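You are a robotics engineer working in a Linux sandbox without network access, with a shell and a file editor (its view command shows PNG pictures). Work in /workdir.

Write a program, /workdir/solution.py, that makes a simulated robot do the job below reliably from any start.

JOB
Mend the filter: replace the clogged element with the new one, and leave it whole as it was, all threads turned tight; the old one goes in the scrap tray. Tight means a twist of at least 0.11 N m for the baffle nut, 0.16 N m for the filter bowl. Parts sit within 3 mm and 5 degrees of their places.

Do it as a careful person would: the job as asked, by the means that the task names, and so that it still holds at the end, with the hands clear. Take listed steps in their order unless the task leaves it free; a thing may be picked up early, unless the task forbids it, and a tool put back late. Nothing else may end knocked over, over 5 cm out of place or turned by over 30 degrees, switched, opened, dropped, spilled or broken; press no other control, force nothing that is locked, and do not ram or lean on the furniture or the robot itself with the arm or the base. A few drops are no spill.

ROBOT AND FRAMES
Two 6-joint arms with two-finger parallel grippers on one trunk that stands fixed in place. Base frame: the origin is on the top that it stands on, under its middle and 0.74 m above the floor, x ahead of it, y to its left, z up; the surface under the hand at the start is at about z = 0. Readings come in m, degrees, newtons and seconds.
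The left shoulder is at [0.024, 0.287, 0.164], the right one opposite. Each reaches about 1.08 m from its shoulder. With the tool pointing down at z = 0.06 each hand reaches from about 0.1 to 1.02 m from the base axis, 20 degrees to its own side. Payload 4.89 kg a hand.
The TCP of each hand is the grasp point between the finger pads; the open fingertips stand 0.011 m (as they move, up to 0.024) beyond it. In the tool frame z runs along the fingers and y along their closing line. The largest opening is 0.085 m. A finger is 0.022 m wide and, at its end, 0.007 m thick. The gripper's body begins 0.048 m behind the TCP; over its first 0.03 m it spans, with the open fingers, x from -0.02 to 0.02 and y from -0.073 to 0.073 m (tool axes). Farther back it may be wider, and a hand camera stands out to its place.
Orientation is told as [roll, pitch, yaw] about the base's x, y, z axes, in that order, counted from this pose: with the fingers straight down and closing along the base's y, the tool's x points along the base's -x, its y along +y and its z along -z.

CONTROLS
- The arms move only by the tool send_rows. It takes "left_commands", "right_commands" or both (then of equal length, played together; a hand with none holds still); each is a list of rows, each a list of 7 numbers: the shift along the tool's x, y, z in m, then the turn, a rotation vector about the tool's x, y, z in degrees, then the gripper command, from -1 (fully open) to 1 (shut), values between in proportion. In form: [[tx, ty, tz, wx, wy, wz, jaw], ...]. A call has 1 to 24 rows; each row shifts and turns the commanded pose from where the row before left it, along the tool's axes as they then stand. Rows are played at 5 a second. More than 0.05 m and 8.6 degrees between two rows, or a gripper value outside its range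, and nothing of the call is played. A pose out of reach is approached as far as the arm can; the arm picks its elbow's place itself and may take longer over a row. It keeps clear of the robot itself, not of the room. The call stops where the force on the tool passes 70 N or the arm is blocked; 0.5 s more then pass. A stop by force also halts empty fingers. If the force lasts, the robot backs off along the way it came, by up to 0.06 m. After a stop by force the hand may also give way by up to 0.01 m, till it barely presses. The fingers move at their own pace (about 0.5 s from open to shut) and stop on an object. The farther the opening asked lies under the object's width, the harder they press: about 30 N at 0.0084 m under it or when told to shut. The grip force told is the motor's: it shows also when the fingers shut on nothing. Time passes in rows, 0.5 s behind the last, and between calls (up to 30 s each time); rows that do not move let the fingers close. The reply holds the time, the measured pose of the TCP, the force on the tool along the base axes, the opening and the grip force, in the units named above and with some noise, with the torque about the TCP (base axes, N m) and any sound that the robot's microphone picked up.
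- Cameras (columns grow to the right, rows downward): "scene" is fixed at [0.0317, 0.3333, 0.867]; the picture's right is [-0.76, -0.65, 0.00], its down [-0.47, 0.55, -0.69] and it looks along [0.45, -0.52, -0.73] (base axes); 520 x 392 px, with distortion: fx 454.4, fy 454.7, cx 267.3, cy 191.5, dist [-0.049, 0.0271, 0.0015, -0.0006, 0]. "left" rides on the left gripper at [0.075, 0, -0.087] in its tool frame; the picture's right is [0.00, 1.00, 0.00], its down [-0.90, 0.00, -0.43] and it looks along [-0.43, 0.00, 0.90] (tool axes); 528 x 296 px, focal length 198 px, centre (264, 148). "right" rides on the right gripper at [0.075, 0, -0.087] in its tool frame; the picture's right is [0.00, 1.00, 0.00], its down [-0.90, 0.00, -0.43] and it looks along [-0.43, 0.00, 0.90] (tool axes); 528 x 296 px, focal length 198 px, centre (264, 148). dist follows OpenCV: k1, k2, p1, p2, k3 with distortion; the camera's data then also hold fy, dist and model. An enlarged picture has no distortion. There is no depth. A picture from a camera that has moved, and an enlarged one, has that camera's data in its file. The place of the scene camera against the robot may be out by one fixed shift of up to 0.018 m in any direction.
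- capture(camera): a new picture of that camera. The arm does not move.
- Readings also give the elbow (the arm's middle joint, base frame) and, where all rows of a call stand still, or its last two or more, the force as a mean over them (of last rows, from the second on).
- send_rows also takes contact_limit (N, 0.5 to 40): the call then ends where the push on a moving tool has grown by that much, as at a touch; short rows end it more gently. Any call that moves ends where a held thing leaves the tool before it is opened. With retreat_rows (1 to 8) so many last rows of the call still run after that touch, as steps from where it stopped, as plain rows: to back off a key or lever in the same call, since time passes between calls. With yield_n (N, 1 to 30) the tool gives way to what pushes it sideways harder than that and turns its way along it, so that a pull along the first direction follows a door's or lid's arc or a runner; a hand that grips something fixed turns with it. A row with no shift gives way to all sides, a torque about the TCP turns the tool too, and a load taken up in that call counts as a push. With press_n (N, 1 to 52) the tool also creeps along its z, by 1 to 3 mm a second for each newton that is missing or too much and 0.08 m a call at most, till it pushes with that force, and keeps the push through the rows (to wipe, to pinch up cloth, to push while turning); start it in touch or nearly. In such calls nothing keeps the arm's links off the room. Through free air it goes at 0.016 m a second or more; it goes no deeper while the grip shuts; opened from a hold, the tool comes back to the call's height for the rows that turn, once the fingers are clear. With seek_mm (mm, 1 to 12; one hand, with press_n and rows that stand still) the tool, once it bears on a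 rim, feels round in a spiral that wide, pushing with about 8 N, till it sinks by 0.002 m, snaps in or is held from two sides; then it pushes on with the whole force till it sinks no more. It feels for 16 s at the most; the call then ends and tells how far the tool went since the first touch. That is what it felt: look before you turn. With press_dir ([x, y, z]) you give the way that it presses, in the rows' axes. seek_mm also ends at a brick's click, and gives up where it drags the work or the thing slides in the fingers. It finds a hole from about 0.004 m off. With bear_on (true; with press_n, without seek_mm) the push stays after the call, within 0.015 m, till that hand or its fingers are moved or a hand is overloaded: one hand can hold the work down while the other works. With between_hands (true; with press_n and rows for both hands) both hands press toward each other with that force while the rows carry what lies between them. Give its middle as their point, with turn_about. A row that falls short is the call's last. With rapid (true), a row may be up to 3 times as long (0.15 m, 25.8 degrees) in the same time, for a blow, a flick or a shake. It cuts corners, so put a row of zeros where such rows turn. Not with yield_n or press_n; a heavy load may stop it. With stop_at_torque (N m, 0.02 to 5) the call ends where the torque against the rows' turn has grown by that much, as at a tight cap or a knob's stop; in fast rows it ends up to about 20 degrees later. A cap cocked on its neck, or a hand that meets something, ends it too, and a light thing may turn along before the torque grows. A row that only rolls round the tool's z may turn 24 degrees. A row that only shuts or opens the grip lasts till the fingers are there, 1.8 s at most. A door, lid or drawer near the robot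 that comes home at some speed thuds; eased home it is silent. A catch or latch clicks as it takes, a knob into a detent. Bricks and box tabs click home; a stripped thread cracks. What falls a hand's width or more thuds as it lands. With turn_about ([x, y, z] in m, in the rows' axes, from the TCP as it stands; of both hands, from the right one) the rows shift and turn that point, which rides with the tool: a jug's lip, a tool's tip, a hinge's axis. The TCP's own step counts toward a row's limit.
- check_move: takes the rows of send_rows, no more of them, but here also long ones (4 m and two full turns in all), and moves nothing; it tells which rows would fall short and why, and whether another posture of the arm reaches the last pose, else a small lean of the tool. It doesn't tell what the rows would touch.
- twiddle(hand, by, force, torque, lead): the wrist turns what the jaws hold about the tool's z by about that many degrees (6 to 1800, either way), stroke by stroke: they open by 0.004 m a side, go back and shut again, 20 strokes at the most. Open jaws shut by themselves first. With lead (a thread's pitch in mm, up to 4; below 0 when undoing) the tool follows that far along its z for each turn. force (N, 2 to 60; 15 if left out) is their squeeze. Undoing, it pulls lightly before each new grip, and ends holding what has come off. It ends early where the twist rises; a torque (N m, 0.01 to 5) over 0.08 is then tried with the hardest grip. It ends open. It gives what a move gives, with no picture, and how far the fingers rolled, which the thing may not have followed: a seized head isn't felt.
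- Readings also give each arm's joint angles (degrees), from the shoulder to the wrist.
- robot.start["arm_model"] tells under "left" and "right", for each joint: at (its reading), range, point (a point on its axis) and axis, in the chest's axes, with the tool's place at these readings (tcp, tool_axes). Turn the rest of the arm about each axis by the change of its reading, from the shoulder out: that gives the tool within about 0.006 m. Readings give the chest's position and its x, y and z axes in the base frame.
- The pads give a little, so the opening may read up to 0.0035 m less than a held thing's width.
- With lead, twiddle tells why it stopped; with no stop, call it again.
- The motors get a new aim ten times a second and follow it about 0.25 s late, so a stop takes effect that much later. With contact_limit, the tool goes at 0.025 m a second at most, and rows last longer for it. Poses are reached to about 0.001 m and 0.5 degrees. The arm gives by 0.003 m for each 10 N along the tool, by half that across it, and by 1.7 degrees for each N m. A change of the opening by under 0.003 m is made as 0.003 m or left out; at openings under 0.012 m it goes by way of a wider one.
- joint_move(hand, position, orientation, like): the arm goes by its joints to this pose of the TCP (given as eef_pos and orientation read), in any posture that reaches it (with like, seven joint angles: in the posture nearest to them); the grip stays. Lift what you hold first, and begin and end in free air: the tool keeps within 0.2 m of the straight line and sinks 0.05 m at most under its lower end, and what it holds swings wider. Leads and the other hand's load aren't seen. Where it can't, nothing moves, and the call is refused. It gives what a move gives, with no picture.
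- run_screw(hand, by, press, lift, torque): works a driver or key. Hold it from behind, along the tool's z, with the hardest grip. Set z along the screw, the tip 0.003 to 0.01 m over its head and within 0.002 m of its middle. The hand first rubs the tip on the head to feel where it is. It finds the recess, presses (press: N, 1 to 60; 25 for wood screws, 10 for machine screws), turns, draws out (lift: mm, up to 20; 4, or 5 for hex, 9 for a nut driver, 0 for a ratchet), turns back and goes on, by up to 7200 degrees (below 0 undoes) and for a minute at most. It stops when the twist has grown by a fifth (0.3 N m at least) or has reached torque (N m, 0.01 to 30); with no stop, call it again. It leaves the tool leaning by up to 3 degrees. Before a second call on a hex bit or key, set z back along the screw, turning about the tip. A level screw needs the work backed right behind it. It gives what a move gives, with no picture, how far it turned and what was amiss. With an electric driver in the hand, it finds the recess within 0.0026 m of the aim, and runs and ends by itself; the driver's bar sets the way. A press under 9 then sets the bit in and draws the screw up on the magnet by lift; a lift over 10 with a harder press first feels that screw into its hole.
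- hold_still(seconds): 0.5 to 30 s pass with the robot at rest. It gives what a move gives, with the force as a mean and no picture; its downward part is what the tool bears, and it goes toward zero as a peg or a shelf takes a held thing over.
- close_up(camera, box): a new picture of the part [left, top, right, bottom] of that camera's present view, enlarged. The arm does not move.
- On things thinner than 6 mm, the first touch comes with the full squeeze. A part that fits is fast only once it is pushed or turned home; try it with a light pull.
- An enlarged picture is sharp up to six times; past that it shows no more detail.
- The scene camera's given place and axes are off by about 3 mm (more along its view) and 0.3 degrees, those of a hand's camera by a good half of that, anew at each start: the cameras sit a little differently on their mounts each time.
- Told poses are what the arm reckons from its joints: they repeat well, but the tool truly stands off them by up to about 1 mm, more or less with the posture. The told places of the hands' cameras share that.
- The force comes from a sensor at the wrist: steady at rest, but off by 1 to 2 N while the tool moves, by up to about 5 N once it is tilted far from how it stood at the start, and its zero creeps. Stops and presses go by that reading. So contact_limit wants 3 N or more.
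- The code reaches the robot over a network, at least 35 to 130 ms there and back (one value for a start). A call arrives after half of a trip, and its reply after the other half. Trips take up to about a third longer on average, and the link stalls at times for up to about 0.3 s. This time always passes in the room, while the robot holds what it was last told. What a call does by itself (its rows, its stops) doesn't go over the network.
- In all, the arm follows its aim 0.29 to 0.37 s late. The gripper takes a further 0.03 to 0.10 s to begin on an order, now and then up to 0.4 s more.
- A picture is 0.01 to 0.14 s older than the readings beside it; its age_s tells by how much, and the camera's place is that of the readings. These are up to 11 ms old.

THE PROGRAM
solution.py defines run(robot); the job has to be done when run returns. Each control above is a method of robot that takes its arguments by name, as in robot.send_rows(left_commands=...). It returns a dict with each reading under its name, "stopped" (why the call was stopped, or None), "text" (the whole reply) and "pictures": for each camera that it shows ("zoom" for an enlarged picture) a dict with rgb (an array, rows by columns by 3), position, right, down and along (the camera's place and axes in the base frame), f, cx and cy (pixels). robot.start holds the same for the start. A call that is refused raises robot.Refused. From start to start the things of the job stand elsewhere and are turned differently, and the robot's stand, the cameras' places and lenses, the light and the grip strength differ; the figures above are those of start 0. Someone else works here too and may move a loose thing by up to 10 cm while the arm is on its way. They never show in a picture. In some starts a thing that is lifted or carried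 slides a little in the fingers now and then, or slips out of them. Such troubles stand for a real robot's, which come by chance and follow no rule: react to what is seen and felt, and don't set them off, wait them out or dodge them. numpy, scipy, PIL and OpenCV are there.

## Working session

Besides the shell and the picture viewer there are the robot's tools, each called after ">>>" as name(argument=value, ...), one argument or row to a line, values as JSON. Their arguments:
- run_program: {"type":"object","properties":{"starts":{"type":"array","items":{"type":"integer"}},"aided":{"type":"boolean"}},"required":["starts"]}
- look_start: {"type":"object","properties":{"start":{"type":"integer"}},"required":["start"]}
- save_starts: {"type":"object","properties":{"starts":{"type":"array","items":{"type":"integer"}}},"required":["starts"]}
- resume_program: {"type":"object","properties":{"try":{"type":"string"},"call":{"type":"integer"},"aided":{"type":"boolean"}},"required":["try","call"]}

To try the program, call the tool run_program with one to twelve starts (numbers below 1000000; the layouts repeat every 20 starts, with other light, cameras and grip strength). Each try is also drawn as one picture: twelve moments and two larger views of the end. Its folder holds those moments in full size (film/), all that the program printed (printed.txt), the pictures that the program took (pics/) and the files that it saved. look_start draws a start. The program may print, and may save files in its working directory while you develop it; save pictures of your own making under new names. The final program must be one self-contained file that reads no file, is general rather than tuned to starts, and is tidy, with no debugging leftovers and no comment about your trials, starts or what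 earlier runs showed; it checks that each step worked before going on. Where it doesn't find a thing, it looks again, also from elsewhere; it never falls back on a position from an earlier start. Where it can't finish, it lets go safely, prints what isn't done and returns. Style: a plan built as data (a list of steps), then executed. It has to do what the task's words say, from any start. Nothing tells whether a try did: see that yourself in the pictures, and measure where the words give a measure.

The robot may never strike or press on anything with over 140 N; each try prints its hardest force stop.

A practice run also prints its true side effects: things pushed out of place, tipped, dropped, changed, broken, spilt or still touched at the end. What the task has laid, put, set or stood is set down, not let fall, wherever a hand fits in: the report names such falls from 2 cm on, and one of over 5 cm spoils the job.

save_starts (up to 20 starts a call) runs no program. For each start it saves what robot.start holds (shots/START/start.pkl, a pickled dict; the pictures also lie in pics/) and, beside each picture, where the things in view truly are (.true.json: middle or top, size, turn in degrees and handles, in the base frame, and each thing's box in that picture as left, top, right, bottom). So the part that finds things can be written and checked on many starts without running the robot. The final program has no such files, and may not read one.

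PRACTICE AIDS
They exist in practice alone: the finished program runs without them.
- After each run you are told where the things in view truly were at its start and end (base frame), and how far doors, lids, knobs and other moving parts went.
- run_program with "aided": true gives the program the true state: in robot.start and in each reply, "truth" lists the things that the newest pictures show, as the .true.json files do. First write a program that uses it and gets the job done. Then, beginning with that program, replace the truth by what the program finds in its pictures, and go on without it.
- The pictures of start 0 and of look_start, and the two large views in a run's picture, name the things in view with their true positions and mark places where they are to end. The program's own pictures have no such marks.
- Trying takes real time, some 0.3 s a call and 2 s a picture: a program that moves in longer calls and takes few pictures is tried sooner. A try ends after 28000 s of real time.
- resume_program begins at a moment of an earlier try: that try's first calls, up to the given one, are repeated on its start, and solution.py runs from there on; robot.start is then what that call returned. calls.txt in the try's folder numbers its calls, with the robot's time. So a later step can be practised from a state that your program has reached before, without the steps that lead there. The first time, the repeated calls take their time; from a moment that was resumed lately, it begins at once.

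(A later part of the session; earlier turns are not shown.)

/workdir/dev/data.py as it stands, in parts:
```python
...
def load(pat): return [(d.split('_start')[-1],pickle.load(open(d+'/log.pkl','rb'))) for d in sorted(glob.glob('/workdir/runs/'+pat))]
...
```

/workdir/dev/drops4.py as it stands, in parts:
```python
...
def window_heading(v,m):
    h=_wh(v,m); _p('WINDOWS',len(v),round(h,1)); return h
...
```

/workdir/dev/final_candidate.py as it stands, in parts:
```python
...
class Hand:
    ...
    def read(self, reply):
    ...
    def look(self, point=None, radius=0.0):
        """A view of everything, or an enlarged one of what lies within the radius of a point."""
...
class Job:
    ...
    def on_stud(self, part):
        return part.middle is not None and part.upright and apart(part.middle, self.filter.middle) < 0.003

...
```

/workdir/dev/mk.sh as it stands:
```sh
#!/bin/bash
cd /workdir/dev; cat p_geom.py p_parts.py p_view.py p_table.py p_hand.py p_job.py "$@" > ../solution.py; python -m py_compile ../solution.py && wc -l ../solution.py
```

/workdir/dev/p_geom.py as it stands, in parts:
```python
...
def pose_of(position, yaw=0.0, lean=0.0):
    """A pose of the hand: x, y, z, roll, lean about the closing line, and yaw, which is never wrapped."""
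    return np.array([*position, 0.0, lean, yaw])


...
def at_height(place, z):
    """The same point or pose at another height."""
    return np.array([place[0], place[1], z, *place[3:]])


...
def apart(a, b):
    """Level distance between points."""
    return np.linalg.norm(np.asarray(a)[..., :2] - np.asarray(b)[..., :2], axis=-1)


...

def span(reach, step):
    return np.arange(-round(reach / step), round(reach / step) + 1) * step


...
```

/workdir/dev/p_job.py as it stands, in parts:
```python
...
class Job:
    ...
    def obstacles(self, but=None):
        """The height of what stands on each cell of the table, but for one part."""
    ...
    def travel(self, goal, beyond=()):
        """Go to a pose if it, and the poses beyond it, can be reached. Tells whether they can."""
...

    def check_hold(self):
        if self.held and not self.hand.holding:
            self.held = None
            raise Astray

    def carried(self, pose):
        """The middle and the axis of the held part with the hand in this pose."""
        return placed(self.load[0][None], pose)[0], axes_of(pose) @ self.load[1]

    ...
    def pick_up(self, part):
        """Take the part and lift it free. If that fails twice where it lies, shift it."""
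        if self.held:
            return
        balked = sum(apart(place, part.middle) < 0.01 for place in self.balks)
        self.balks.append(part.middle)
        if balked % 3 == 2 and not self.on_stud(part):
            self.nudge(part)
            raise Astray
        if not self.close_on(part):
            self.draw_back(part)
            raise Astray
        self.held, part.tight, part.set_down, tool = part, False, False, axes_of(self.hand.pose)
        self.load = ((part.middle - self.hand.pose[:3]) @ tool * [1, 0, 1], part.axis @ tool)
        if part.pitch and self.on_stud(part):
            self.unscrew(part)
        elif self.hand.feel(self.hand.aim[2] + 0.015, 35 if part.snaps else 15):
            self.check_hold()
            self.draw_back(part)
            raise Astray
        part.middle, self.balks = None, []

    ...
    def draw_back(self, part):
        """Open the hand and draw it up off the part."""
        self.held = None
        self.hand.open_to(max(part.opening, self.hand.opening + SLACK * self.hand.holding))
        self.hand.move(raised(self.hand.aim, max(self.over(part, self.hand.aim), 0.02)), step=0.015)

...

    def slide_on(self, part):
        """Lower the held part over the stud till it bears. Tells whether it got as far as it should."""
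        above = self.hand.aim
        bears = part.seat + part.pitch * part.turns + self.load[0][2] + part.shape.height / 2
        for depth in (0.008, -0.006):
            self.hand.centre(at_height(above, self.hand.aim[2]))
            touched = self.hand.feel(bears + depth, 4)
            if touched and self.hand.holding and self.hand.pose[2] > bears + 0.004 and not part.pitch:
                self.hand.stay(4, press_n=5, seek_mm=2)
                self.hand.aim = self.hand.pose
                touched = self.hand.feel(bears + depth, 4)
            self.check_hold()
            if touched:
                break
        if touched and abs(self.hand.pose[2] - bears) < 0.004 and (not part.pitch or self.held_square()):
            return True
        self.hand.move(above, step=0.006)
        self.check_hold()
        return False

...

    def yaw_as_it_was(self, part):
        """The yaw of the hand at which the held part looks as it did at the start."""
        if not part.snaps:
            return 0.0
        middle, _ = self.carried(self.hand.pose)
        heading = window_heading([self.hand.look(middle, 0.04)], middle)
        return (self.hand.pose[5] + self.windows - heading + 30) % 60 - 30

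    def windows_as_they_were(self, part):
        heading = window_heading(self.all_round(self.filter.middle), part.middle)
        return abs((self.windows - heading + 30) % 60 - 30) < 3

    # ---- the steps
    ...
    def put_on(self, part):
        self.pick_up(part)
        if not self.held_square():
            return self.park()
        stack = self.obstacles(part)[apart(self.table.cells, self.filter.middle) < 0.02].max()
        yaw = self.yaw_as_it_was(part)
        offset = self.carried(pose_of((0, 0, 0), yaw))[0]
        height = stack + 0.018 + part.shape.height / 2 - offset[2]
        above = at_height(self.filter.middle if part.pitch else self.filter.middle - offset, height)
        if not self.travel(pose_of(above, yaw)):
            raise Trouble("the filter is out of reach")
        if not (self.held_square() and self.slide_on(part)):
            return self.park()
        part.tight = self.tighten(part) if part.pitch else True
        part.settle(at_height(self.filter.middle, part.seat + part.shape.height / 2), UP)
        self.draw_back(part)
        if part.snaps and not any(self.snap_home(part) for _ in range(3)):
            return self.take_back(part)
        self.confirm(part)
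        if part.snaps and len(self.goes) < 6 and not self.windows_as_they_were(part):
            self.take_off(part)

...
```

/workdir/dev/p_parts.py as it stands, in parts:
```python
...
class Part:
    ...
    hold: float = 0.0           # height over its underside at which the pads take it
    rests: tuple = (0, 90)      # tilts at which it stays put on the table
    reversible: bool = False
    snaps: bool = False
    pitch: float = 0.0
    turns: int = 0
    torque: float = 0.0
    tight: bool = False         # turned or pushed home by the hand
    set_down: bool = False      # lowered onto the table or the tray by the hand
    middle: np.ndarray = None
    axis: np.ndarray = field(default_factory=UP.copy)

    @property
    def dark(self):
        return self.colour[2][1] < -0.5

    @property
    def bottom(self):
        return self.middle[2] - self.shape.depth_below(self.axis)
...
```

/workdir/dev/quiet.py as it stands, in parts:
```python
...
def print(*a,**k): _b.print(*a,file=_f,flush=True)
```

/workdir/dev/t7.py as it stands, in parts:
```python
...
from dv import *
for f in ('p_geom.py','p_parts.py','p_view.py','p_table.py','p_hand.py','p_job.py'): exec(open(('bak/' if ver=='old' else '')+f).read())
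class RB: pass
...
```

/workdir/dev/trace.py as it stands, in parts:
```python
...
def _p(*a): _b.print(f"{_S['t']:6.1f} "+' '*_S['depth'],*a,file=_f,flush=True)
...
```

View /tmp/a.png

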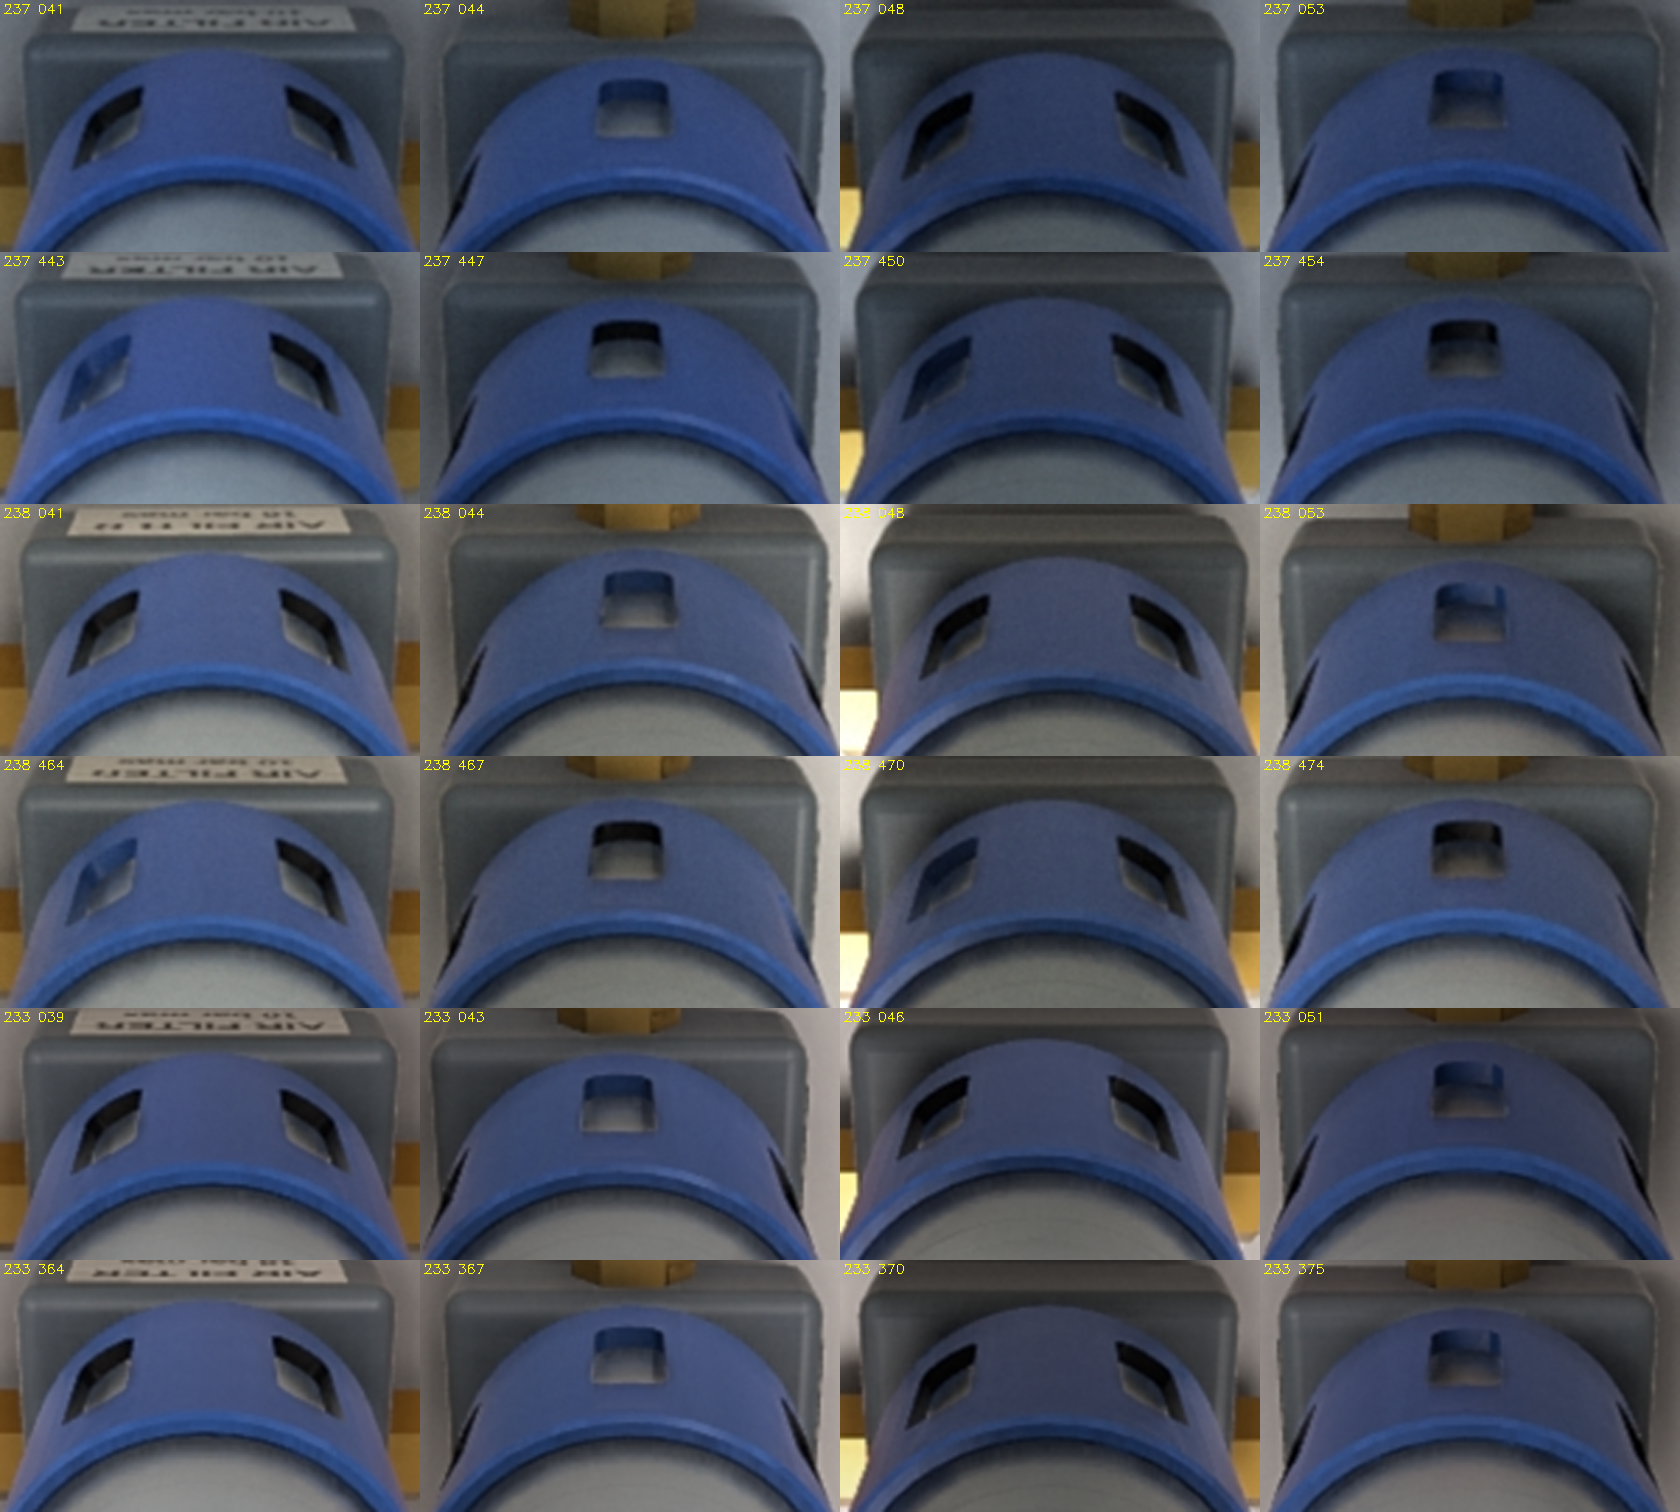

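```bash
cd /workdir/dev && cat trace.py | head -90; python - <<'E'
import pickle
L=pickle.load(open('/workdir/runs/043_start187/log.pkl','rb'))
print(type(L),len(L)); 
e=L[len(L)//2]
print(type(e)); 
print(e.keys() if isinstance(e,dict) else [type(x) for x in e])
E
```

```text
# ======== practice wrapper
import pickle as _pk, sys as _sys, builtins as _b, traceback as _tb, time as _time
np.set_printoptions(legacy="1.25", suppress=True, linewidth=200, precision=4)
_f=open('trace.txt','w'); _log=[]; _known={}; _S=dict(t=0,depth=0,job=None)
_NM={'bowl':'filter bowl','nut':'baffle nut','new element':'new element','old element':'clogged element','guard':'bowl guard','filter':'filter bowl'}
def _p(*a): _b.print(f"{_S['t']:6.1f} "+' '*_S['depth'],*a,file=_f,flush=True)
class _Robot:
    def __init__(s,r): s.r=r; s.start=r.start; s.Refused=r.Refused; s.rng=np.random.default_rng(int(abs(r.start['right_eef_pos'][0]*1e4+r.start['pictures']['right']['rgb'].sum()))+SEED); s.plan=_drops(s.rng); s.n={}; _p('DROPS',s.plan)
    def __getattr__(s,n):
        def call(**k):
            job=_S['job']
            if n=='send_rows' and job and job.held and 'right_commands' in k and 'contact_limit' not in k and job.hand.holding and 'press_n' not in k:
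                rows=k['right_commands']; key=(job.held.name,_S['step'])
                if key in s.plan and job.held.middle is None:
                    for i,row in enumerate(rows):
                        s.plan[key]-=np.linalg.norm(row[:3])
                        if s.plan[key]<0:
                            del s.plan[key]
                            r=s.r.send_rows(right_commands=rows[:i]+[rows[i][:6]+[float(1-2*(job.hand.opening+0.012)/0.085)],[0,0,0,0,0,0,float(1-2*(job.hand.opening+0.012)/0.085)],[0,0,0,0,0,0,float(1-2*(job.hand.opening+0.012)/0.085)],[0,0,0,0,0,0,1],[0,0,0,0,0,0,1]])
                            # a force-free resync of the commanded pose is not needed: the error is under a millimetre
                            r['stopped']='INJECTED: the held thing left the tool'; _p('INJECT',key,r['right_eef_pos'],r['right_opening']); return r
            r=getattr(s.r,n)(**k)
            _S['t']=r.get('t',_S['t'])
            for t in r.get('truth',[]):
                if 'centre' in t: _known[t['name']]=dict(t,at=_S['t'])
            _S['truth']=r.get('truth',[])
            if n=='close_up': _S['pic']=r['pictures']['zoom']
            if n=='twiddle': _p('twiddle',k['by'],r.get('fingers rolled'),r['stopped'],r['right_eef_pos'],r['right_orientation'],r['right_opening'])
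            elif r.get('stopped') or 'out of reach' in r.get('text','') and n!='check_move': _p('STOP',n,(r['stopped'] or 'short')[:90],r['right_eef_pos'],r['right_force'])
            if 'press_n' in k: _p('PRESS',[l for l in r['text'].split('\n') if not l.startswith(('left_','chest','right_elbow','right_joint'))])
            if n=='check_move' and 'every row' not in r['text']: _S['nr']=_S.get('nr',0)+1; _S['nr']%10==1 and _p('noreach#',_S['nr'],r['text'][:150].replace('\n',' '))
            for l in r.get('text','').split('\n'):
                if 'sound' in l or 'heard' in l: _p('SOUND',l)
            return r
        return call
def _fmt(x):
    if isinstance(x,Part): return x.name
    if isinstance(x,np.ndarray): return str(x.round(4)) if x.size<=6 else f'<{x.shape}>'
    if isinstance(x,(float,np.floating)): return f'{x:.3f}'
    if isinstance(x,tuple): return '('+' '.join(map(_fmt,x))+')'
    if isinstance(x,(list,)) : return f'<{len(x)}>'
    if callable(x) or hasattr(x,'__next__'): return getattr(x,'__name__','')
    return str(x)
def _err(name,m,a):
    t=_known.get(_NM[name])
    if t is None or m is None: return ''
    return f"err {((m-t['centre'])*1000).round(1)} tilt {tilt_of(a):.0f}/{t['tilt']}"+(' (old)' if t['at']<_S['t']-3 else '')
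def _wrap(name,enter):
    fn=getattr(Job,name)
    def w(self,*a,**k):
        _S['job']=self
        if name=='carry_out': _S['step']=a[0].__name__
        if enter: _p(name,*map(_fmt,a)); _S['depth']+=1
        try: r=fn(self,*a,**k)
        except Exception as e:
            _p(name,'RAISES',type(e).__name__,e); raise
        finally: _S['depth']-=enter
        x=''
        if name in('confirm','search'): x=f'{_fmt(a[0].middle)} '+_err(a[0].name,a[0].middle,a[0].axis)+f" q {_S.get('q',0):.2f}"
        if name in('inspect','anyhow'): x=_err(a[0].name,r[0],r[1])
        if name=='measure_load': x=f'{(self.load[0]*1000).round(1)} {self.load[1].round(2)} '+_err(self.held.name,*self.carried(self.hand.pose))+f" q {_S.get('q',0):.2f}"
        if name=='find_filter': x=f'{self.filter.middle} '+_err('filter',self.filter.middle,UP)+f' cam {(self.hand.camera.error*1000).round(1)} windows {self.windows:.1f}'
        if name=='calibrate': x=f'cam {(self.hand.camera.error*1000).round(1)}'
        if name=='survey': x=f'tray {None if self.tray is None else self.tray.mean(0)} {_known.get("scrap tray",{}).get("centre")}'
        if name=='snap_home': x=f'tight {a[0].tight}'
        if r is not None or x: _p(name,'->',_fmt(r) if r is not None else '',x)
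        return r
    w.__name__=name; setattr(Job,name,w)
for _n in 'shift take_back by_left_hand nudge carry_out find search pick_up park unscrew slide_on'.split(): _wrap(_n,1)
for _n in 'windows_as_they_were calibrate close_on survey find_filter inspect anyhow confirm measure_load held_square approach lower tighten snap_home yaw_as_it_was'.split(): _wrap(_n,0)
_match=match
def match(*a,**k):
    r=_match(*a,**k); _S['q']=r[2]; return r
_look=Hand.look
def _look2(self,*a,**k):
    v=_look(self,*a,**k); fr=_sys._getframe(1); names=[]
    while fr and len(names)<6: names.append(fr.f_code.co_name); fr=fr.f_back
    tag=next((n for n in names if n in('survey','inspect','confirm','measure_load','find_filter','scrap')),'?'); job=_S['job']
    _log.append(dict(tag=tag,t=_S['t'],zoom=_S['pic'],p=self.pose[:3],a=self.pose[3:],opening=self.opening,truth=_S['truth'],args=a,step=_S['step'],cam=(self.camera.place,self.camera.axes,self.camera.table_hue),load=job.load,held=job.held and job.held.name,parts={n:(p.middle,p.axis) for n,p in job.parts.items()},F=job.filter.middle))
    return v
Hand.look=_look2
_run=run
def run(robot):
    t0=_time.process_time()
    try: _run(_Robot(robot))
    except Exception: _p(_tb.format_exc()); raise
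    finally:
        _p('END cpu',round(_time.process_time()-t0),'pics',len(_log)); _pk.dump(_log,open('log.pkl','wb'))
<class 'list'> 50
<class 'dict'>
dict_keys(['tag', 't', 'zoom', 'p', 'a', 'opening', 'truth', 'args', 'step', 'cam', 'load', 'held', 'parts', 'F'])
```

```bash
cd /workdir/dev && cat > moved.py <<'E'
import pickle,glob,numpy as np,sys
class U(pickle.Unpickler):
    def find_class(s,m,n):
        try: return super().find_class(m,n)
        except Exception: return type(n,(),{})
for d in sorted(glob.glob('/workdir/runs/0[34][0-9]_start*')):
    try: L=U(open(d+'/log.pkl','rb')).load()
    except Exception as e: continue
    last={}
    for e in L:
        for t in e['truth']:
            if t['name'] in('bowl guard','new element','filter bowl') and 'centre' in t:
                n=t['name']; c=np.array(t['centre']); key=[k for k in t if 'turn' in k or 'yaw' in k][0]
                held=e['held'] and e['held'].split()[-1] in n
                if held: last.pop(n,None); continue
                if n in last and np.linalg.norm(c-last[n][0])>0.015 and abs(c[2]-last[n][0][2])<0.002 and t['tilt']<2 and last[n][2]<2:
                    print(d[-12:],n,round(e['t']),(c-last[n][0]).round(3),'turn',last[n][1],'->',t[key])
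                last[n]=(c,t[key],t['tilt'])
E
python moved.py | head -60
```

```text
030_start100 bowl guard 633 [-0.022  0.081  0.   ] turn -79.0 -> -89.0
030_start102 new element 267 [-0.009  0.012  0.   ] turn 45.0 -> 52.0
030_start103 new element 1264 [-0.042  0.014  0.   ] turn 80.0 -> 115.0
030_start105 new element 761 [-0.022  0.083  0.   ] turn -11.0 -> -30.0
/030_start96 new element 612 [-0.055 -0.018  0.   ] turn 132.0 -> 125.0
031_start109 bowl guard 890 [-0.074  0.055  0.   ] turn -90.0 -> -87.0
031_start110 bowl guard 914 [-0.026 -0.091  0.   ] turn -120.0 -> -108.0
031_start113 bowl guard 885 [-0.033  0.056  0.   ] turn -90.0 -> -90.0
035_start130 filter bowl 616 [-0.086 -0.003  0.   ] turn -40.0 -> -43.0
036_start147 filter bowl 794 [0.08  0.005 0.   ] turn 32.0 -> 32.0
037_start150 bowl guard 499 [-0.008 -0.014  0.   ] turn -93.0 -> -101.0
037_start152 new element 614 [ 0.067 -0.023  0.   ] turn 55.0 -> 57.0
037_start155 new element 775 [-0.078 -0.019  0.   ] turn 39.0 -> 37.0
037_start158 filter bowl 974 [-0.012  0.086  0.   ] turn 127.0 -> 125.0
040_start175 new element 636 [-0.05  -0.027  0.   ] turn 39.0 -> 30.0
```

```bash
cd /workdir/dev && mkdir -p bak044 && cp p_*.py bak044/ && python - <<'E'
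import re
def sub(f,a,b):
    s=open(f).read(); assert s.count(a)==1,(f,a,s.count(a)); open(f,'w').write(s.replace(a,b))
sub('p_parts.py','''    set_down: bool = False      # lowered onto the table or the tray by the hand
''','''    set_down: bool = False      # lowered onto the table or the tray by the hand
    spin: float = 0.0           # how far the hand has turned it in carrying it; while held, less the hand's yaw
''')
sub('p_job.py','''    def check_hold(self):
        if self.held and not self.hand.holding:
            self.held = None
            raise Astray
''','''    def note_release(self):
        if self.held:
            self.held.spin += self.hand.pose[5]
        self.held = None

    def check_hold(self):
        if self.held and not self.hand.holding:
            self.note_release()
            raise Astray
''')
sub('p_job.py','''        self.load = ((part.middle - self.hand.pose[:3]) @ tool * [1, 0, 1], part.axis @ tool)
''','''        self.load = ((part.middle - self.hand.pose[:3]) @ tool * [1, 0, 1], part.axis @ tool)
        part.spin -= self.hand.pose[5]
''')
sub('p_job.py','''        """Open the hand and draw it up off the part."""
        self.held = None
''','''        """Open the hand and draw it up off the part."""
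        self.note_release()
''')
sub('p_job.py','''    def yaw_as_it_was(self, part):
        """The yaw of the hand at which the held part looks as it did at the start."""
        if not part.snaps:
            return 0.0
        middle, _ = self.carried(self.hand.pose)
        heading = window_heading([self.hand.look(middle, 0.04)], middle)
        return (self.hand.pose[5] + self.windows - heading + 30) % 60 - 30
''','''    def yaws_as_it_was(self, part):
        """Yaws of the hand that put the held part back as it was: the one that undoes its spin, and, to fall
        back on, the least one at which it looks the same."""
        if not part.snaps:
            return [0.0]
        middle, _ = self.carried(self.hand.pose)
        heading = window_heading([self.hand.look(middle, 0.04)], middle)
        least = wrapped(self.hand.pose[5] + self.windows - heading, 60)
        unspun = wrapped(wrapped(least + part.spin, 60) - part.spin, 360)
        return [unspun, least] if len(self.goes) < 8 else [least]
''')
sub('p_job.py','''        return abs((self.windows - heading + 30) % 60 - 30) < 3
''','''        return abs(wrapped(self.windows - heading, 60)) < 3
''')
sub('p_job.py','''        stack = self.obstacles(part)[apart(self.table.cells, self.filter.middle) < 0.02].max()
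        yaw = self.yaw_as_it_was(part)
        offset = self.carried(pose_of((0, 0, 0), yaw))[0]
        height = stack + 0.018 + part.shape.height / 2 - offset[2]
        above = at_height(self.filter.middle if part.pitch else self.filter.middle - offset, height)
        if not self.travel(pose_of(above, yaw)):
''','''        if not any(self.travel(self.over_stud(part, yaw)) for yaw in self.yaws_as_it_was(part)):
''')
sub('p_job.py','''    def slide_on(self, part):
''','''    def over_stud(self, part, yaw):
        """The pose from which the held part is lowered onto the filter."""
        stack = self.obstacles(part)[apart(self.table.cells, self.filter.middle) < 0.02].max()
        offset = self.carried(pose_of((0, 0, 0), yaw))[0]
        height = stack + 0.018 + part.shape.height / 2 - offset[2]
        return pose_of(at_height(self.filter.middle if part.pitch else self.filter.middle - offset, height), yaw)

    def slide_on(self, part):
''')
sub('p_geom.py','''def span(reach, step):
''','''def wrapped(angle, period):
    return (angle + period / 2) % period - period / 2


def span(reach, step):
''')
sub('trace.py',"snap_home yaw_as_it_was'","snap_home yaws_as_it_was'")
sub('trace.py',"if isinstance(x,(list,)) : return f'<{len(x)}>'","if isinstance(x,(list,)) : return f'<{len(x)}>' if len(x)>2 or not x or not isinstance(x[0],float) else str(np.round(x,1))")
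E
cat nodrop.py; cat drops4.py; cat tr2.sh; grep -n "self.held = None\|self.held, " p_job.py
```

```text
SEED=0
def _drops(rng): return {}
SEED=0
def _drops(rng): return {}
_wh=window_heading
def window_heading(v,m):
    h=_wh(v,m); _p('WINDOWS',len(v),round(h,1)); return h
_X=dict(n=0)
_ya=Job.yaw_as_it_was
def _ya2(self,part):
    y=_ya(self,part)
    if part.snaps:
        _X['n']+=1
        if _X['n']==1 and int(self.filter.middle[1]*100-0.5)%2==0: _p('FAKED turn'); return y+6
    return y
Job.yaw_as_it_was=_ya2
#!/bin/bash
# tr2.sh run from to : events only
f=$(ls -d /workdir/runs/$1)/trace.txt
awk -v a=${2:-0} -v b=${3:-99999} '$1+0>=a && $1+0<=b' $f | grep -v "survey ->\|held_square -> True\|lower -> True\|search [a-z]\|anyhow ->\|inspect ->\|find [a-z]\|yaw_as\|DROPS" | sed 's/stopped in row.*hand): the force on the tool changed by as much as was asked; the/touch/; s/stopped in row.*hand)://; s/the commanded pose.*now the//; s/  */ /g; s/\[ /[/g; s/ \]/]/g' | cut -c1-${W:-130}
23:        self.held, self.load = None, None       # the part in the hand; its middle and axis in the tool frame
303:        self.held = None
316:        part, tool = self.held, axes_of(self.hand.pose)
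333:        part, seen = self.held, self.measure_load()
412:        self.held, part.tight, part.set_down, tool = part, False, False, axes_of(self.hand.pose)
472:        part, clear = self.held, self.hand.aim
512:            pose, _ = self.approach(self.set_downs(self.free_spots(), 0.0), self.held, lambda _: leeway + 0.015)
```

```bash
cd /workdir/dev && cat > drops5.py <<'E'
SEED=0
def _drops(rng): return {}
_wh=window_heading
def window_heading(v,m):
    h=_wh(v,m); _p('WINDOWS',len(v),round(h,1)); return h
_gr=Job.grips
def _gr2(self,part):
    k=int(abs(self.tray.mean()*1e4))%6
    want=[180,120,-120,75,-165,-60][k]+(self.goes[0][5] if False else 0)
    on=part.snaps and _S['step']=='put_on' and not self.on_stud(part)
    if on: _p('FORCED yaw',want)
    for cost,pose,opening in _gr(self,part):
        yield cost+on*0.03*abs(pose[5]-want),pose,opening
Job.grips=_gr2
E
./mk.sh trace.py drops5.py; awk 'length>120' p_*.py | wc -l
```

```text
1487 ../solution.py
0
```

>>> run_program(
  starts=[237,238,200,201,202,204,205,206,207,209,233,235],
  aided=true,
)

```text
start 237: the program ran to its end; ended at 1022 s after 365 calls; force stops 0; side effects: none; picture: runs/045_start237/film.png
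truly, at the start (base frame, m): new element middle [0.216, -0.192, 0.018], turned -71.0 degrees; filter bowl middle [0.248, -0.1, 0.081], turned -90.0 degrees; bowl guard middle [0.248, -0.1, 0.065], turned -90.0 degrees; scrap tray top [0.103, -0.17, 0.004], turned 92.0 degrees; pallet leaflet middle [0.526, -0.55, 0.133], turned -90.0 degrees; filter leaflet middle [0.47, -0.089, 0.133], turned -100.0 degrees; pad holder middle [0.258, -0.74, 0.007], turned -90.0 degrees; pallet plate middle [0.218, -0.35, 0.022], turned -86.0 degrees
truly, at the end (base frame, m): new element middle [0.247, -0.1, 0.063], turned 4.0 degrees; filter bowl middle [0.248, -0.1, 0.081], turned -88.0 degrees; bowl guard middle [0.248, -0.1, 0.065], turned -90.0 degrees; clogged element middle [0.105, -0.157, 0.022], turned -90.0 degrees; scrap tray top [0.103, -0.17, 0.004], turned 92.0 degrees; filter leaflet middle [0.47, -0.089, 0.133], turned -100.0 degrees; scrap tray middle [0.103, -0.17, 0.015], turned 92.0 degrees; pallet plate middle [0.218, -0.35, 0.022], turned -86.0 degrees
The filter is mended.

start 238: the program ran to its end; ended at 1178 s after 524 calls; force stops 0; side effects: none; picture: runs/045_start238/film.png
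truly, at the start (base frame, m): new element middle [0.218, -0.151, 0.018], turned -13.0 degrees; filter bowl middle [0.298, -0.05, 0.081], turned -90.0 degrees; bowl guard middle [0.298, -0.05, 0.065], turned -90.0 degrees; scrap tray top [0.307, 0.105, 0.004], turned -61.0 degrees; filter leaflet middle [0.532, -0.039, 0.133], turned -98.0 degrees; scrap tray middle [0.307, 0.105, 0.015], turned -61.0 degrees; pallet leaflet middle [0.576, -0.5, 0.133], turned -90.0 degrees
truly, at the end (base frame, m): filter bowl middle [0.298, -0.05, 0.081], turned -82.0 degrees; bowl guard middle [0.298, -0.05, 0.065], turned -91.0 degrees; clogged element middle [0.306, 0.104, 0.022], turned -46.0 degrees; scrap tray top [0.307, 0.105, 0.004], turned -61.0 degrees; filter leaflet middle [0.532, -0.039, 0.133], turned -98.0 degrees; scrap tray middle [0.307, 0.105, 0.015], turned -61.0 degrees; pallet plate middle [0.268, -0.3, 0.022], turned -86.0 degrees
The filter is mended.

start 200: the program ran to its end; ended at 1092 s after 418 calls; force stops 0; side effects: none; picture: runs/045_start200/film.png
truly, at the start (base frame, m): new element middle [0.287, -0.059, 0.018], turned -81.0 degrees; filter bowl middle [0.348, -0.1, 0.081], turned -90.0 degrees; bowl guard middle [0.348, -0.1, 0.065], turned -90.0 degrees; scrap tray top [0.335, 0.103, 0.004], turned -90.0 degrees; filter leaflet middle [0.588, -0.074, 0.133], turned -94.0 degrees; pallet leaflet middle [0.626, -0.55, 0.133], turned -90.0 degrees; scrap tray middle [0.335, 0.103, 0.015], turned -90.0 degrees; pallet plate middle [0.318, -0.35, 0.022], turned -86.0 degrees
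truly, at the end (base frame, m): new element middle [0.347, -0.1, 0.063], turned -81.0 degrees; filter bowl middle [0.348, -0.1, 0.081], turned -123.0 degrees; bowl guard middle [0.348, -0.1, 0.065], turned -88.0 degrees; clogged element middle [0.338, 0.1, 0.022], turned -90.0 degrees; scrap tray top [0.335, 0.103, 0.004], turned -90.0 degrees; filter leaflet middle [0.588, -0.074, 0.133], turned -94.0 degrees; scrap tray middle [0.335, 0.103, 0.015], turned -90.0 degrees; pallet plate middle [0.318, -0.35, 0.022], turned -86.0 degrees
The filter is mended.

start 201: the program ran to its end; ended at 961 s after 357 calls; force stops 0; side effects: none; picture: runs/045_start201/film.png
truly, at the start (base frame, m): new element middle [0.26, -0.125, 0.018], turned -101.0 degrees; filter bowl middle [0.348, -0.1, 0.081], turned -90.0 degrees; bowl guard middle [0.348, -0.1, 0.065], turned -90.0 degrees; scrap tray top [0.309, 0.121, 0.004], turned -65.0 degrees; filter leaflet middle [0.539, -0.071, 0.133], turned -92.0 degrees; pallet plate middle [0.318, -0.35, 0.022], turned -86.0 degrees; pallet leaflet middle [0.627, -0.55, 0.133], turned -90.0 degrees; scrap tray middle [0.309, 0.121, 0.015], turned -65.0 degrees
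truly, at the end (base frame, m): filter bowl middle [0.348, -0.1, 0.081], turned -84.0 degrees; bowl guard middle [0.348, -0.1, 0.065], turned -91.0 degrees; clogged element middle [0.307, 0.121, 0.022], turned -90.0 degrees; scrap tray top [0.309, 0.121, 0.004], turned -65.0 degrees; filter leaflet middle [0.539, -0.071, 0.133], turned -92.0 degrees; scrap tray middle [0.309, 0.121, 0.015], turned -65.0 degrees; pallet plate middle [0.318, -0.35, 0.022], turned -86.0 degrees
The filter is mended.

start 202: the program ran to its end; ended at 1006 s after 394 calls; force stops 0; side effects: none; picture: runs/045_start202/film.png
truly, at the start (base frame, m): new element middle [0.337, -0.08, 0.018], turned 45.0 degrees; filter bowl middle [0.348, 0.0, 0.081], turned -90.0 degrees; bowl guard middle [0.348, 0.0, 0.065], turned -90.0 degrees; scrap tray top [0.281, 0.171, 0.004], turned -54.0 degrees; filter leaflet middle [0.606, 0.007, 0.133], turned -97.0 degrees; scrap tray middle [0.281, 0.171, 0.015], turned -54.0 degrees; pallet leaflet middle [0.627, -0.45, 0.133], turned -90.0 degrees; pallet plate middle [0.318, -0.25, 0.022], turned -86.0 degrees
truly, at the end (base frame, m): filter bowl middle [0.348, 0.0, 0.081], turned -87.0 degrees; bowl guard middle [0.348, 0.0, 0.065], turned -91.0 degrees; clogged element middle [0.282, 0.171, 0.022], turned -60.0 degrees; scrap tray top [0.281, 0.171, 0.004], turned -54.0 degrees; filter leaflet middle [0.606, 0.007, 0.133], turned -97.0 degrees; scrap tray middle [0.281, 0.171, 0.015], turned -54.0 degrees; pallet plate middle [0.318, -0.25, 0.022], turned -86.0 degrees
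The filter is mended.

start 204: the program ran to its end; ended at 1120 s after 462 calls; force stops 0; side effects: none; picture: runs/045_start204/film.png
truly, at the start (base frame, m): new element middle [0.357, -0.122, 0.018], turned -100.0 degrees; filter bowl middle [0.298, -0.05, 0.081], turned -90.0 degrees; bowl guard middle [0.298, -0.05, 0.065], turned -90.0 degrees; scrap tray top [0.289, 0.158, 0.004], turned -91.0 degrees; filter leaflet middle [0.523, -0.016, 0.133], turned -92.0 degrees; pallet leaflet middle [0.577, -0.5, 0.133], turned -90.0 degrees; scrap tray middle [0.289, 0.158, 0.015], turned -91.0 degrees; pallet plate middle [0.268, -0.3, 0.022], turned -86.0 degrees
truly, at the end (base frame, m): filter bowl middle [0.298, -0.05, 0.081], turned -86.0 degrees; bowl guard middle [0.298, -0.05, 0.065], turned -90.0 degrees; clogged element middle [0.288, 0.153, 0.022], turned -90.0 degrees; scrap tray top [0.289, 0.158, 0.004], turned -91.0 degrees; filter leaflet middle [0.523, -0.016, 0.133], turned -92.0 degrees; scrap tray middle [0.289, 0.158, 0.015], turned -91.0 degrees; pallet plate middle [0.268, -0.3, 0.022], turned -86.0 degrees
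The filter is mended.

start 205: the program ran to its end; ended at 1011 s after 368 calls; force stops 0; side effects: none; picture: runs/045_start205/film.png
truly, at the start (base frame, m): new element middle [0.31, -0.116, 0.018], turned -152.0 degrees; filter bowl middle [0.348, -0.05, 0.081], turned -90.0 degrees; bowl guard middle [0.348, -0.05, 0.065], turned -90.0 degrees; scrap tray top [0.203, 0.026, 0.004], turned -94.0 degrees; filter leaflet middle [0.543, 0.023, 0.133], turned -99.0 degrees; pallet leaflet middle [0.626, -0.5, 0.133], turned -90.0 degrees; pallet plate middle [0.318, -0.3, 0.022], turned -86.0 degrees; pallet foot middle [0.248, -0.46, 0.021], turned -90.0 degrees
truly, at the end (base frame, m): new element middle [0.349, -0.05, 0.063], turned 164.0 degrees; filter bowl middle [0.348, -0.05, 0.081], turned -143.0 degrees; bowl guard middle [0.348, -0.05, 0.065], turned -89.0 degrees; clogged element middle [0.203, 0.027, 0.022], turned -90.0 degrees; scrap tray top [0.203, 0.026, 0.004], turned -94.0 degrees; filter leaflet middle [0.543, 0.023, 0.133], turned -99.0 degrees; scrap tray middle [0.203, 0.026, 0.015], turned -94.0 degrees; pallet plate middle [0.318, -0.3, 0.022], turned -86.0 degrees
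The filter is mended.

start 206: the program ran to its end; ended at 1047 s after 383 calls; force stops 0; side effects: none; picture: runs/045_start206/film.png
truly, at the start (base frame, m): new element middle [0.204, -0.041, 0.018], turned -61.0 degrees; filter bowl middle [0.348, 0.05, 0.081], turned -90.0 degrees; bowl guard middle [0.348, 0.05, 0.065], turned -90.0 degrees; scrap tray top [0.233, 0.123, 0.004], turned -109.0 degrees; filter leaflet middle [0.535, 0.135, 0.133], turned -99.0 degrees; pallet plate middle [0.318, -0.2, 0.022], turned -86.0 degrees; pallet leaflet middle [0.627, -0.4, 0.133], turned -90.0 degrees
truly, at the end (base frame, m): filter bowl middle [0.348, 0.05, 0.081], turned -130.0 degrees; bowl guard middle [0.348, 0.05, 0.065], turned -89.0 degrees; clogged element middle [0.231, 0.12, 0.022], turned -90.0 degrees; scrap tray top [0.233, 0.123, 0.004], turned -109.0 degrees; filter leaflet middle [0.535, 0.135, 0.133], turned -99.0 degrees; scrap tray middle [0.233, 0.123, 0.015], turned -109.0 degrees; pallet plate middle [0.318, -0.2, 0.022], turned -86.0 degrees
The filter is mended.

start 207: the program ran to its end; ended at 1152 s after 471 calls; force stops 0; side effects: none; picture: runs/045_start207/film.png
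truly, at the start (base frame, m): new element middle [0.239, -0.183, 0.018], turned -17.0 degrees; filter bowl middle [0.298, -0.05, 0.081], turned -90.0 degrees; bowl guard middle [0.298, -0.05, 0.065], turned -90.0 degrees; scrap tray top [0.263, 0.162, 0.004], turned -64.0 degrees; filter leaflet middle [0.501, -0.056, 0.133], turned -91.0 degrees; pallet leaflet middle [0.576, -0.5, 0.133], turned -90.0 degrees; pallet plate middle [0.268, -0.3, 0.022], turned -86.0 degrees; scrap tray middle [0.263, 0.162, 0.015], turned -64.0 degrees
truly, at the end (base frame, m): filter bowl middle [0.298, -0.05, 0.081], turned 170.0 degrees; bowl guard middle [0.298, -0.05, 0.065], turned -88.0 degrees; clogged element middle [0.263, 0.159, 0.022], turned -60.0 degrees; scrap tray top [0.263, 0.162, 0.004], turned -64.0 degrees; filter leaflet middle [0.501, -0.056, 0.133], turned -91.0 degrees; scrap tray middle [0.263, 0.162, 0.015], turned -64.0 degrees; pallet plate middle [0.268, -0.3, 0.022], turned -86.0 degrees
The filter is mended.

start 209: the program ran to its end; ended at 1098 s after 434 calls; force stops 0; side effects: none; picture: runs/045_start209/film.png
truly, at the start (base frame, m): new element middle [0.304, -0.117, 0.018], turned 106.0 degrees; filter bowl middle [0.348, -0.05, 0.081], turned -90.0 degrees; bowl guard middle [0.348, -0.05, 0.065], turned -90.0 degrees; scrap tray top [0.26, 0.1, 0.004], turned -109.0 degrees; filter leaflet middle [0.563, 0.066, 0.133], turned -88.0 degrees; pallet leaflet middle [0.626, -0.5, 0.133], turned -90.0 degrees; pallet plate middle [0.318, -0.3, 0.022], turned -86.0 degrees
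truly, at the end (base frame, m): filter bowl middle [0.348, -0.05, 0.081], turned 149.0 degrees; bowl guard middle [0.348, -0.05, 0.065], turned -90.0 degrees; clogged element middle [0.26, 0.099, 0.022], turned -90.0 degrees; scrap tray top [0.26, 0.1, 0.004], turned -109.0 degrees; filter leaflet middle [0.563, 0.066, 0.133], turned -88.0 degrees; scrap tray middle [0.26, 0.1, 0.015], turned -109.0 degrees; pallet plate middle [0.318, -0.3, 0.022], turned -86.0 degrees
The filter is mended.

start 233: the program ran to its end; ended at 1067 s after 425 calls; force stops 0; side effects: none; picture: runs/045_start233/film.png
truly, at the start (base frame, m): new element middle [0.277, -0.137, 0.018], turned 135.0 degrees; filter bowl middle [0.298, -0.05, 0.081], turned -90.0 degrees; bowl guard middle [0.298, -0.05, 0.065], turned -90.0 degrees; scrap tray top [0.267, 0.105, 0.004], turned -109.0 degrees; filter leaflet middle [0.499, 0.076, 0.133], turned -95.0 degrees; pallet leaflet middle [0.577, -0.5, 0.133], turned -90.0 degrees; pallet plate middle [0.268, -0.3, 0.022], turned -86.0 degrees; scrap tray middle [0.267, 0.105, 0.015], turned -109.0 degrees
truly, at the end (base frame, m): filter bowl middle [0.298, -0.05, 0.081], turned -84.0 degrees; bowl guard middle [0.298, -0.05, 0.065], turned 90.0 degrees; clogged element middle [0.266, 0.102, 0.022], turned -90.0 degrees; scrap tray top [0.267, 0.105, 0.004], turned -109.0 degrees; filter leaflet middle [0.499, 0.076, 0.133], turned -95.0 degrees; scrap tray middle [0.267, 0.105, 0.015], turned -109.0 degrees; pallet plate middle [0.268, -0.3, 0.022], turned -86.0 degrees
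The filter is mended.

start 235: the program ran to its end; ended at 1000 s after 369 calls; force stops 0; side effects: none; picture: runs/045_start235/film.png
truly, at the start (base frame, m): new element middle [0.391, -0.226, 0.018], turned 39.0 degrees; filter bowl middle [0.348, -0.15, 0.081], turned -90.0 degrees; bowl guard middle [0.348, -0.15, 0.065], turned -90.0 degrees; scrap tray top [0.181, -0.114, 0.004], turned 65.0 degrees; pallet leaflet middle [0.627, -0.6, 0.133], turned -90.0 degrees; filter leaflet middle [0.633, -0.07, 0.133], turned -91.0 degrees; pallet plate middle [0.318, -0.4, 0.022], turned -86.0 degrees; pallet foot middle [0.248, -0.56, 0.021], turned -90.0 degrees; pallet foot middle [0.248, -0.64, 0.021], turned -90.0 degrees; scrap tray middle [0.181, -0.114, 0.015], turned 65.0 degrees; pad holder middle [0.358, -0.79, 0.007], turned -90.0 degrees
truly, at the end (base frame, m): new element middle [0.347, -0.15, 0.063], turned 114.0 degrees; filter bowl middle [0.348, -0.15, 0.081], turned -87.0 degrees; bowl guard middle [0.348, -0.15, 0.065], turned -90.0 degrees; clogged element middle [0.181, -0.113, 0.022], turned -90.0 degrees; scrap tray top [0.181, -0.114, 0.004], turned 65.0 degrees; scrap tray middle [0.181, -0.114, 0.015], turned 65.0 degrees; filter leaflet middle [0.633, -0.07, 0.133], turned -91.0 degrees; pallet plate middle [0.318, -0.4, 0.022], turned -86.0 degrees
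The filter is mended.
```

```bash
cd /workdir/dev; for d in ../runs/045_*; do echo == $d; awk '/carry_out put_on fitted guard/{p=1} p' $d/trace.txt | grep "FORCED\|yaws_as\|slide_on ->\|snap_home ->\|windows_as\|RAISES\|park\b\|noreach\|held_square -> False" | cut -c1-150; done
```

```text
== ../runs/045_start200
 950.5    FORCED yaw 75
 957.0    confirm RAISES Astray things are not where they were thought to be
 957.0    close_on RAISES Astray things are not where they were thought to be
 957.0    pick_up RAISES Astray things are not where they were thought to be
1004.2    FORCED yaw 75
1037.1   yaws_as_it_was -> [76.1 16.1] 
1055.2   slide_on -> True 
1065.7   snap_home -> True tight True
1088.9   windows_as_they_were -> True 
== ../runs/045_start201
 882.2    FORCED yaw -60
 904.3   yaws_as_it_was -> [-30.7  29.3] 
 923.3   slide_on -> True 
 936.8   snap_home -> True tight True
 958.5   windows_as_they_were -> True 
== ../runs/045_start202
 918.2    FORCED yaw -120
 944.6   yaws_as_it_was -> [-120.9   -0.9] 
 968.2   slide_on -> True 
 979.2   snap_home -> True tight True
1003.4   windows_as_they_were -> True 
== ../runs/045_start204
1028.2    FORCED yaw -165
1028.2    noreach# 1 right hand would fall short: row 9, 10, 11, 12, 13, 14 (row 9: joint 6 at its end (1 is at the shoulder); short by 0.001 m and 6.
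1028.2    noreach# 11 right hand would fall short: row 11, 12, 13, 14, 15 (row 11: joint 6 at its end (1 is at the shoulder); short by 0.001 m and 17.
1059.1   yaws_as_it_was -> [-119.5    0.5] 
1080.3   slide_on -> True 
1091.7   snap_home -> True tight True
1116.6   windows_as_they_were -> True 
== ../runs/045_start205
 926.9    FORCED yaw -120
 949.3   yaws_as_it_was -> [-119.3    0.7] 
 969.4   slide_on -> True 
 984.1   snap_home -> True tight True
1008.6   windows_as_they_were -> True 
== ../runs/045_start206
 959.0    FORCED yaw -165
 989.8   yaws_as_it_was -> [-59.   1.] 
1010.7   slide_on -> True 
1021.1   snap_home -> True tight True
1043.9   windows_as_they_were -> True 
== ../runs/045_start207
1068.7    FORCED yaw 75
1093.1   yaws_as_it_was -> [77. 17.] 
1114.2   slide_on -> True 
1125.0   snap_home -> True tight True
1149.4   windows_as_they_were -> True 
== ../runs/045_start209
1015.5    FORCED yaw 120
1041.1   yaws_as_it_was -> [120.1   0.1] 
1060.4   slide_on -> True 
1070.7   snap_home -> True tight True
1095.3   windows_as_they_were -> True 
== ../runs/045_start233
 977.1    FORCED yaw 180
1007.6   yaws_as_it_was -> [-179.7    0.3] 
1007.6   noreach# 11 right hand would fall short: row 14, 15, 16 (row 14: joint 6 at its end (1 is at the shoulder); short by 0.001 m and 4.0 degrees;
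1033.1   slide_on -> True 
1043.0   snap_home -> True tight True
1064.4   windows_as_they_were -> True 
== ../runs/045_start235
 920.3    FORCED yaw 75
 942.9   yaws_as_it_was -> [75.3 15.3] 
 962.9   slide_on -> True 
 974.1   snap_home -> True tight True
 997.0   windows_as_they_were -> True 
== ../runs/045_start237
 938.5    FORCED yaw 120
 964.9   yaws_as_it_was -> [119.7  -0.3] 
 984.0   slide_on -> True 
 994.3   snap_home -> True tight True
1019.1   windows_as_they_were -> True 
== ../runs/045_start238
 977.0    FORCED yaw -165
 977.0    noreach# 1 right hand would fall short: row 9, 10, 11, 12, 13, 14 (row 9: joint 6 at its end (1 is at the shoulder); short by 0.001 m and 14
 977.0    noreach# 11 right hand would fall short: row 10, 11, 12, 13, 14 (row 10: joint 6 at its end (1 is at the shoulder); short by 0.002 m and 10.
1003.7   yaws_as_it_was -> [-120.    0.] 
1024.5   slide_on -> True 
1034.8   snap_home -> True tight True
1059.3   windows_as_they_were -> False 
1084.9   park
1099.1    FORCED yaw -165
1122.3   yaws_as_it_was -> [-80. -20.] 
1139.2   slide_on -> True 
1151.0   snap_home -> True tight True
1174.7   windows_as_they_were -> True 
```

```bash
cd /workdir/dev && W=170 ./tr2.sh 045_start233 880
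```

```text
 941.3 twiddle 1620.0 1010.0 None [0.2976, -0.0506, 0.0923] [0.8, -0.4, -109.7] 0.0713
 973.4 twiddle 610.0 81.0 the twist at the wrist rose to the torque asked for [0.2988, -0.0504, 0.0933] [-0.2, -0.9, -16.9] 0.0715
 973.4 tighten -> True 
 977.1 confirm -> [0.298 -0.0505 0.0803] err [0. -0.5 -0.7] tilt 0/0 q 0.82
 977.1 carry_out put_on fitted guard
 977.1 pick_up guard
 977.1 FORCED yaw 180
 986.8 approach -> ([0.18 -0.0539 0.048 0. 0. 180.] 0.071) 
 988.8 confirm -> [0.1802 -0.0535 0.029] err [0.2 -0.5 -0.] tilt 0/0 q 0.85
 993.5 confirm -> [0.18 -0.0537 0.029] err [0. -0.7 -0.] tilt 0/0 q 0.86
1003.6 close_on -> True 
1006.4 measure_load -> True [-0. -0. 19.7] [0. -0. -1.] err [0.2 -0.4 0.3] tilt 0/0 q 0.77
1007.6 WINDOWS 1 29.8
1007.6 yaws_as_it_was -> [-179.7 0.3] 
1007.6 noreach# 11 right hand would fall short: row 14, 15, 16 (row 14: joint 6 at its end (1 is at the shoulder); short by 0.001 m and 4.0 degrees; another posture of t
1020.0 measure_load -> True [0. -0. 19.7] [0. -0. -1.] err [-0.2 -0.6 -0.1] tilt 0/0 q 0.81
1020.0 slide_on guard
1033.1 STOP send_rows touch [0.2982, -0.0506, 0.0861] [0.3, 0.7, 1.0]
1033.1 slide_on -> True 
1040.9 STOP send_rows touch [0.2981, -0.05, 0.1149] [-0.1, -1.6, 1.3]
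1040.9 SOUND heard: snap
1043.0 snap_home -> True tight True
1044.1 confirm -> [0.298 -0.0504 0.0649] err [-0. -0.4 -0.1] tilt 0/0 q 0.69
1064.4 WINDOWS 4 -29.4
1064.4 windows_as_they_were -> True 
1067.1 END cpu 15 pics 57
```

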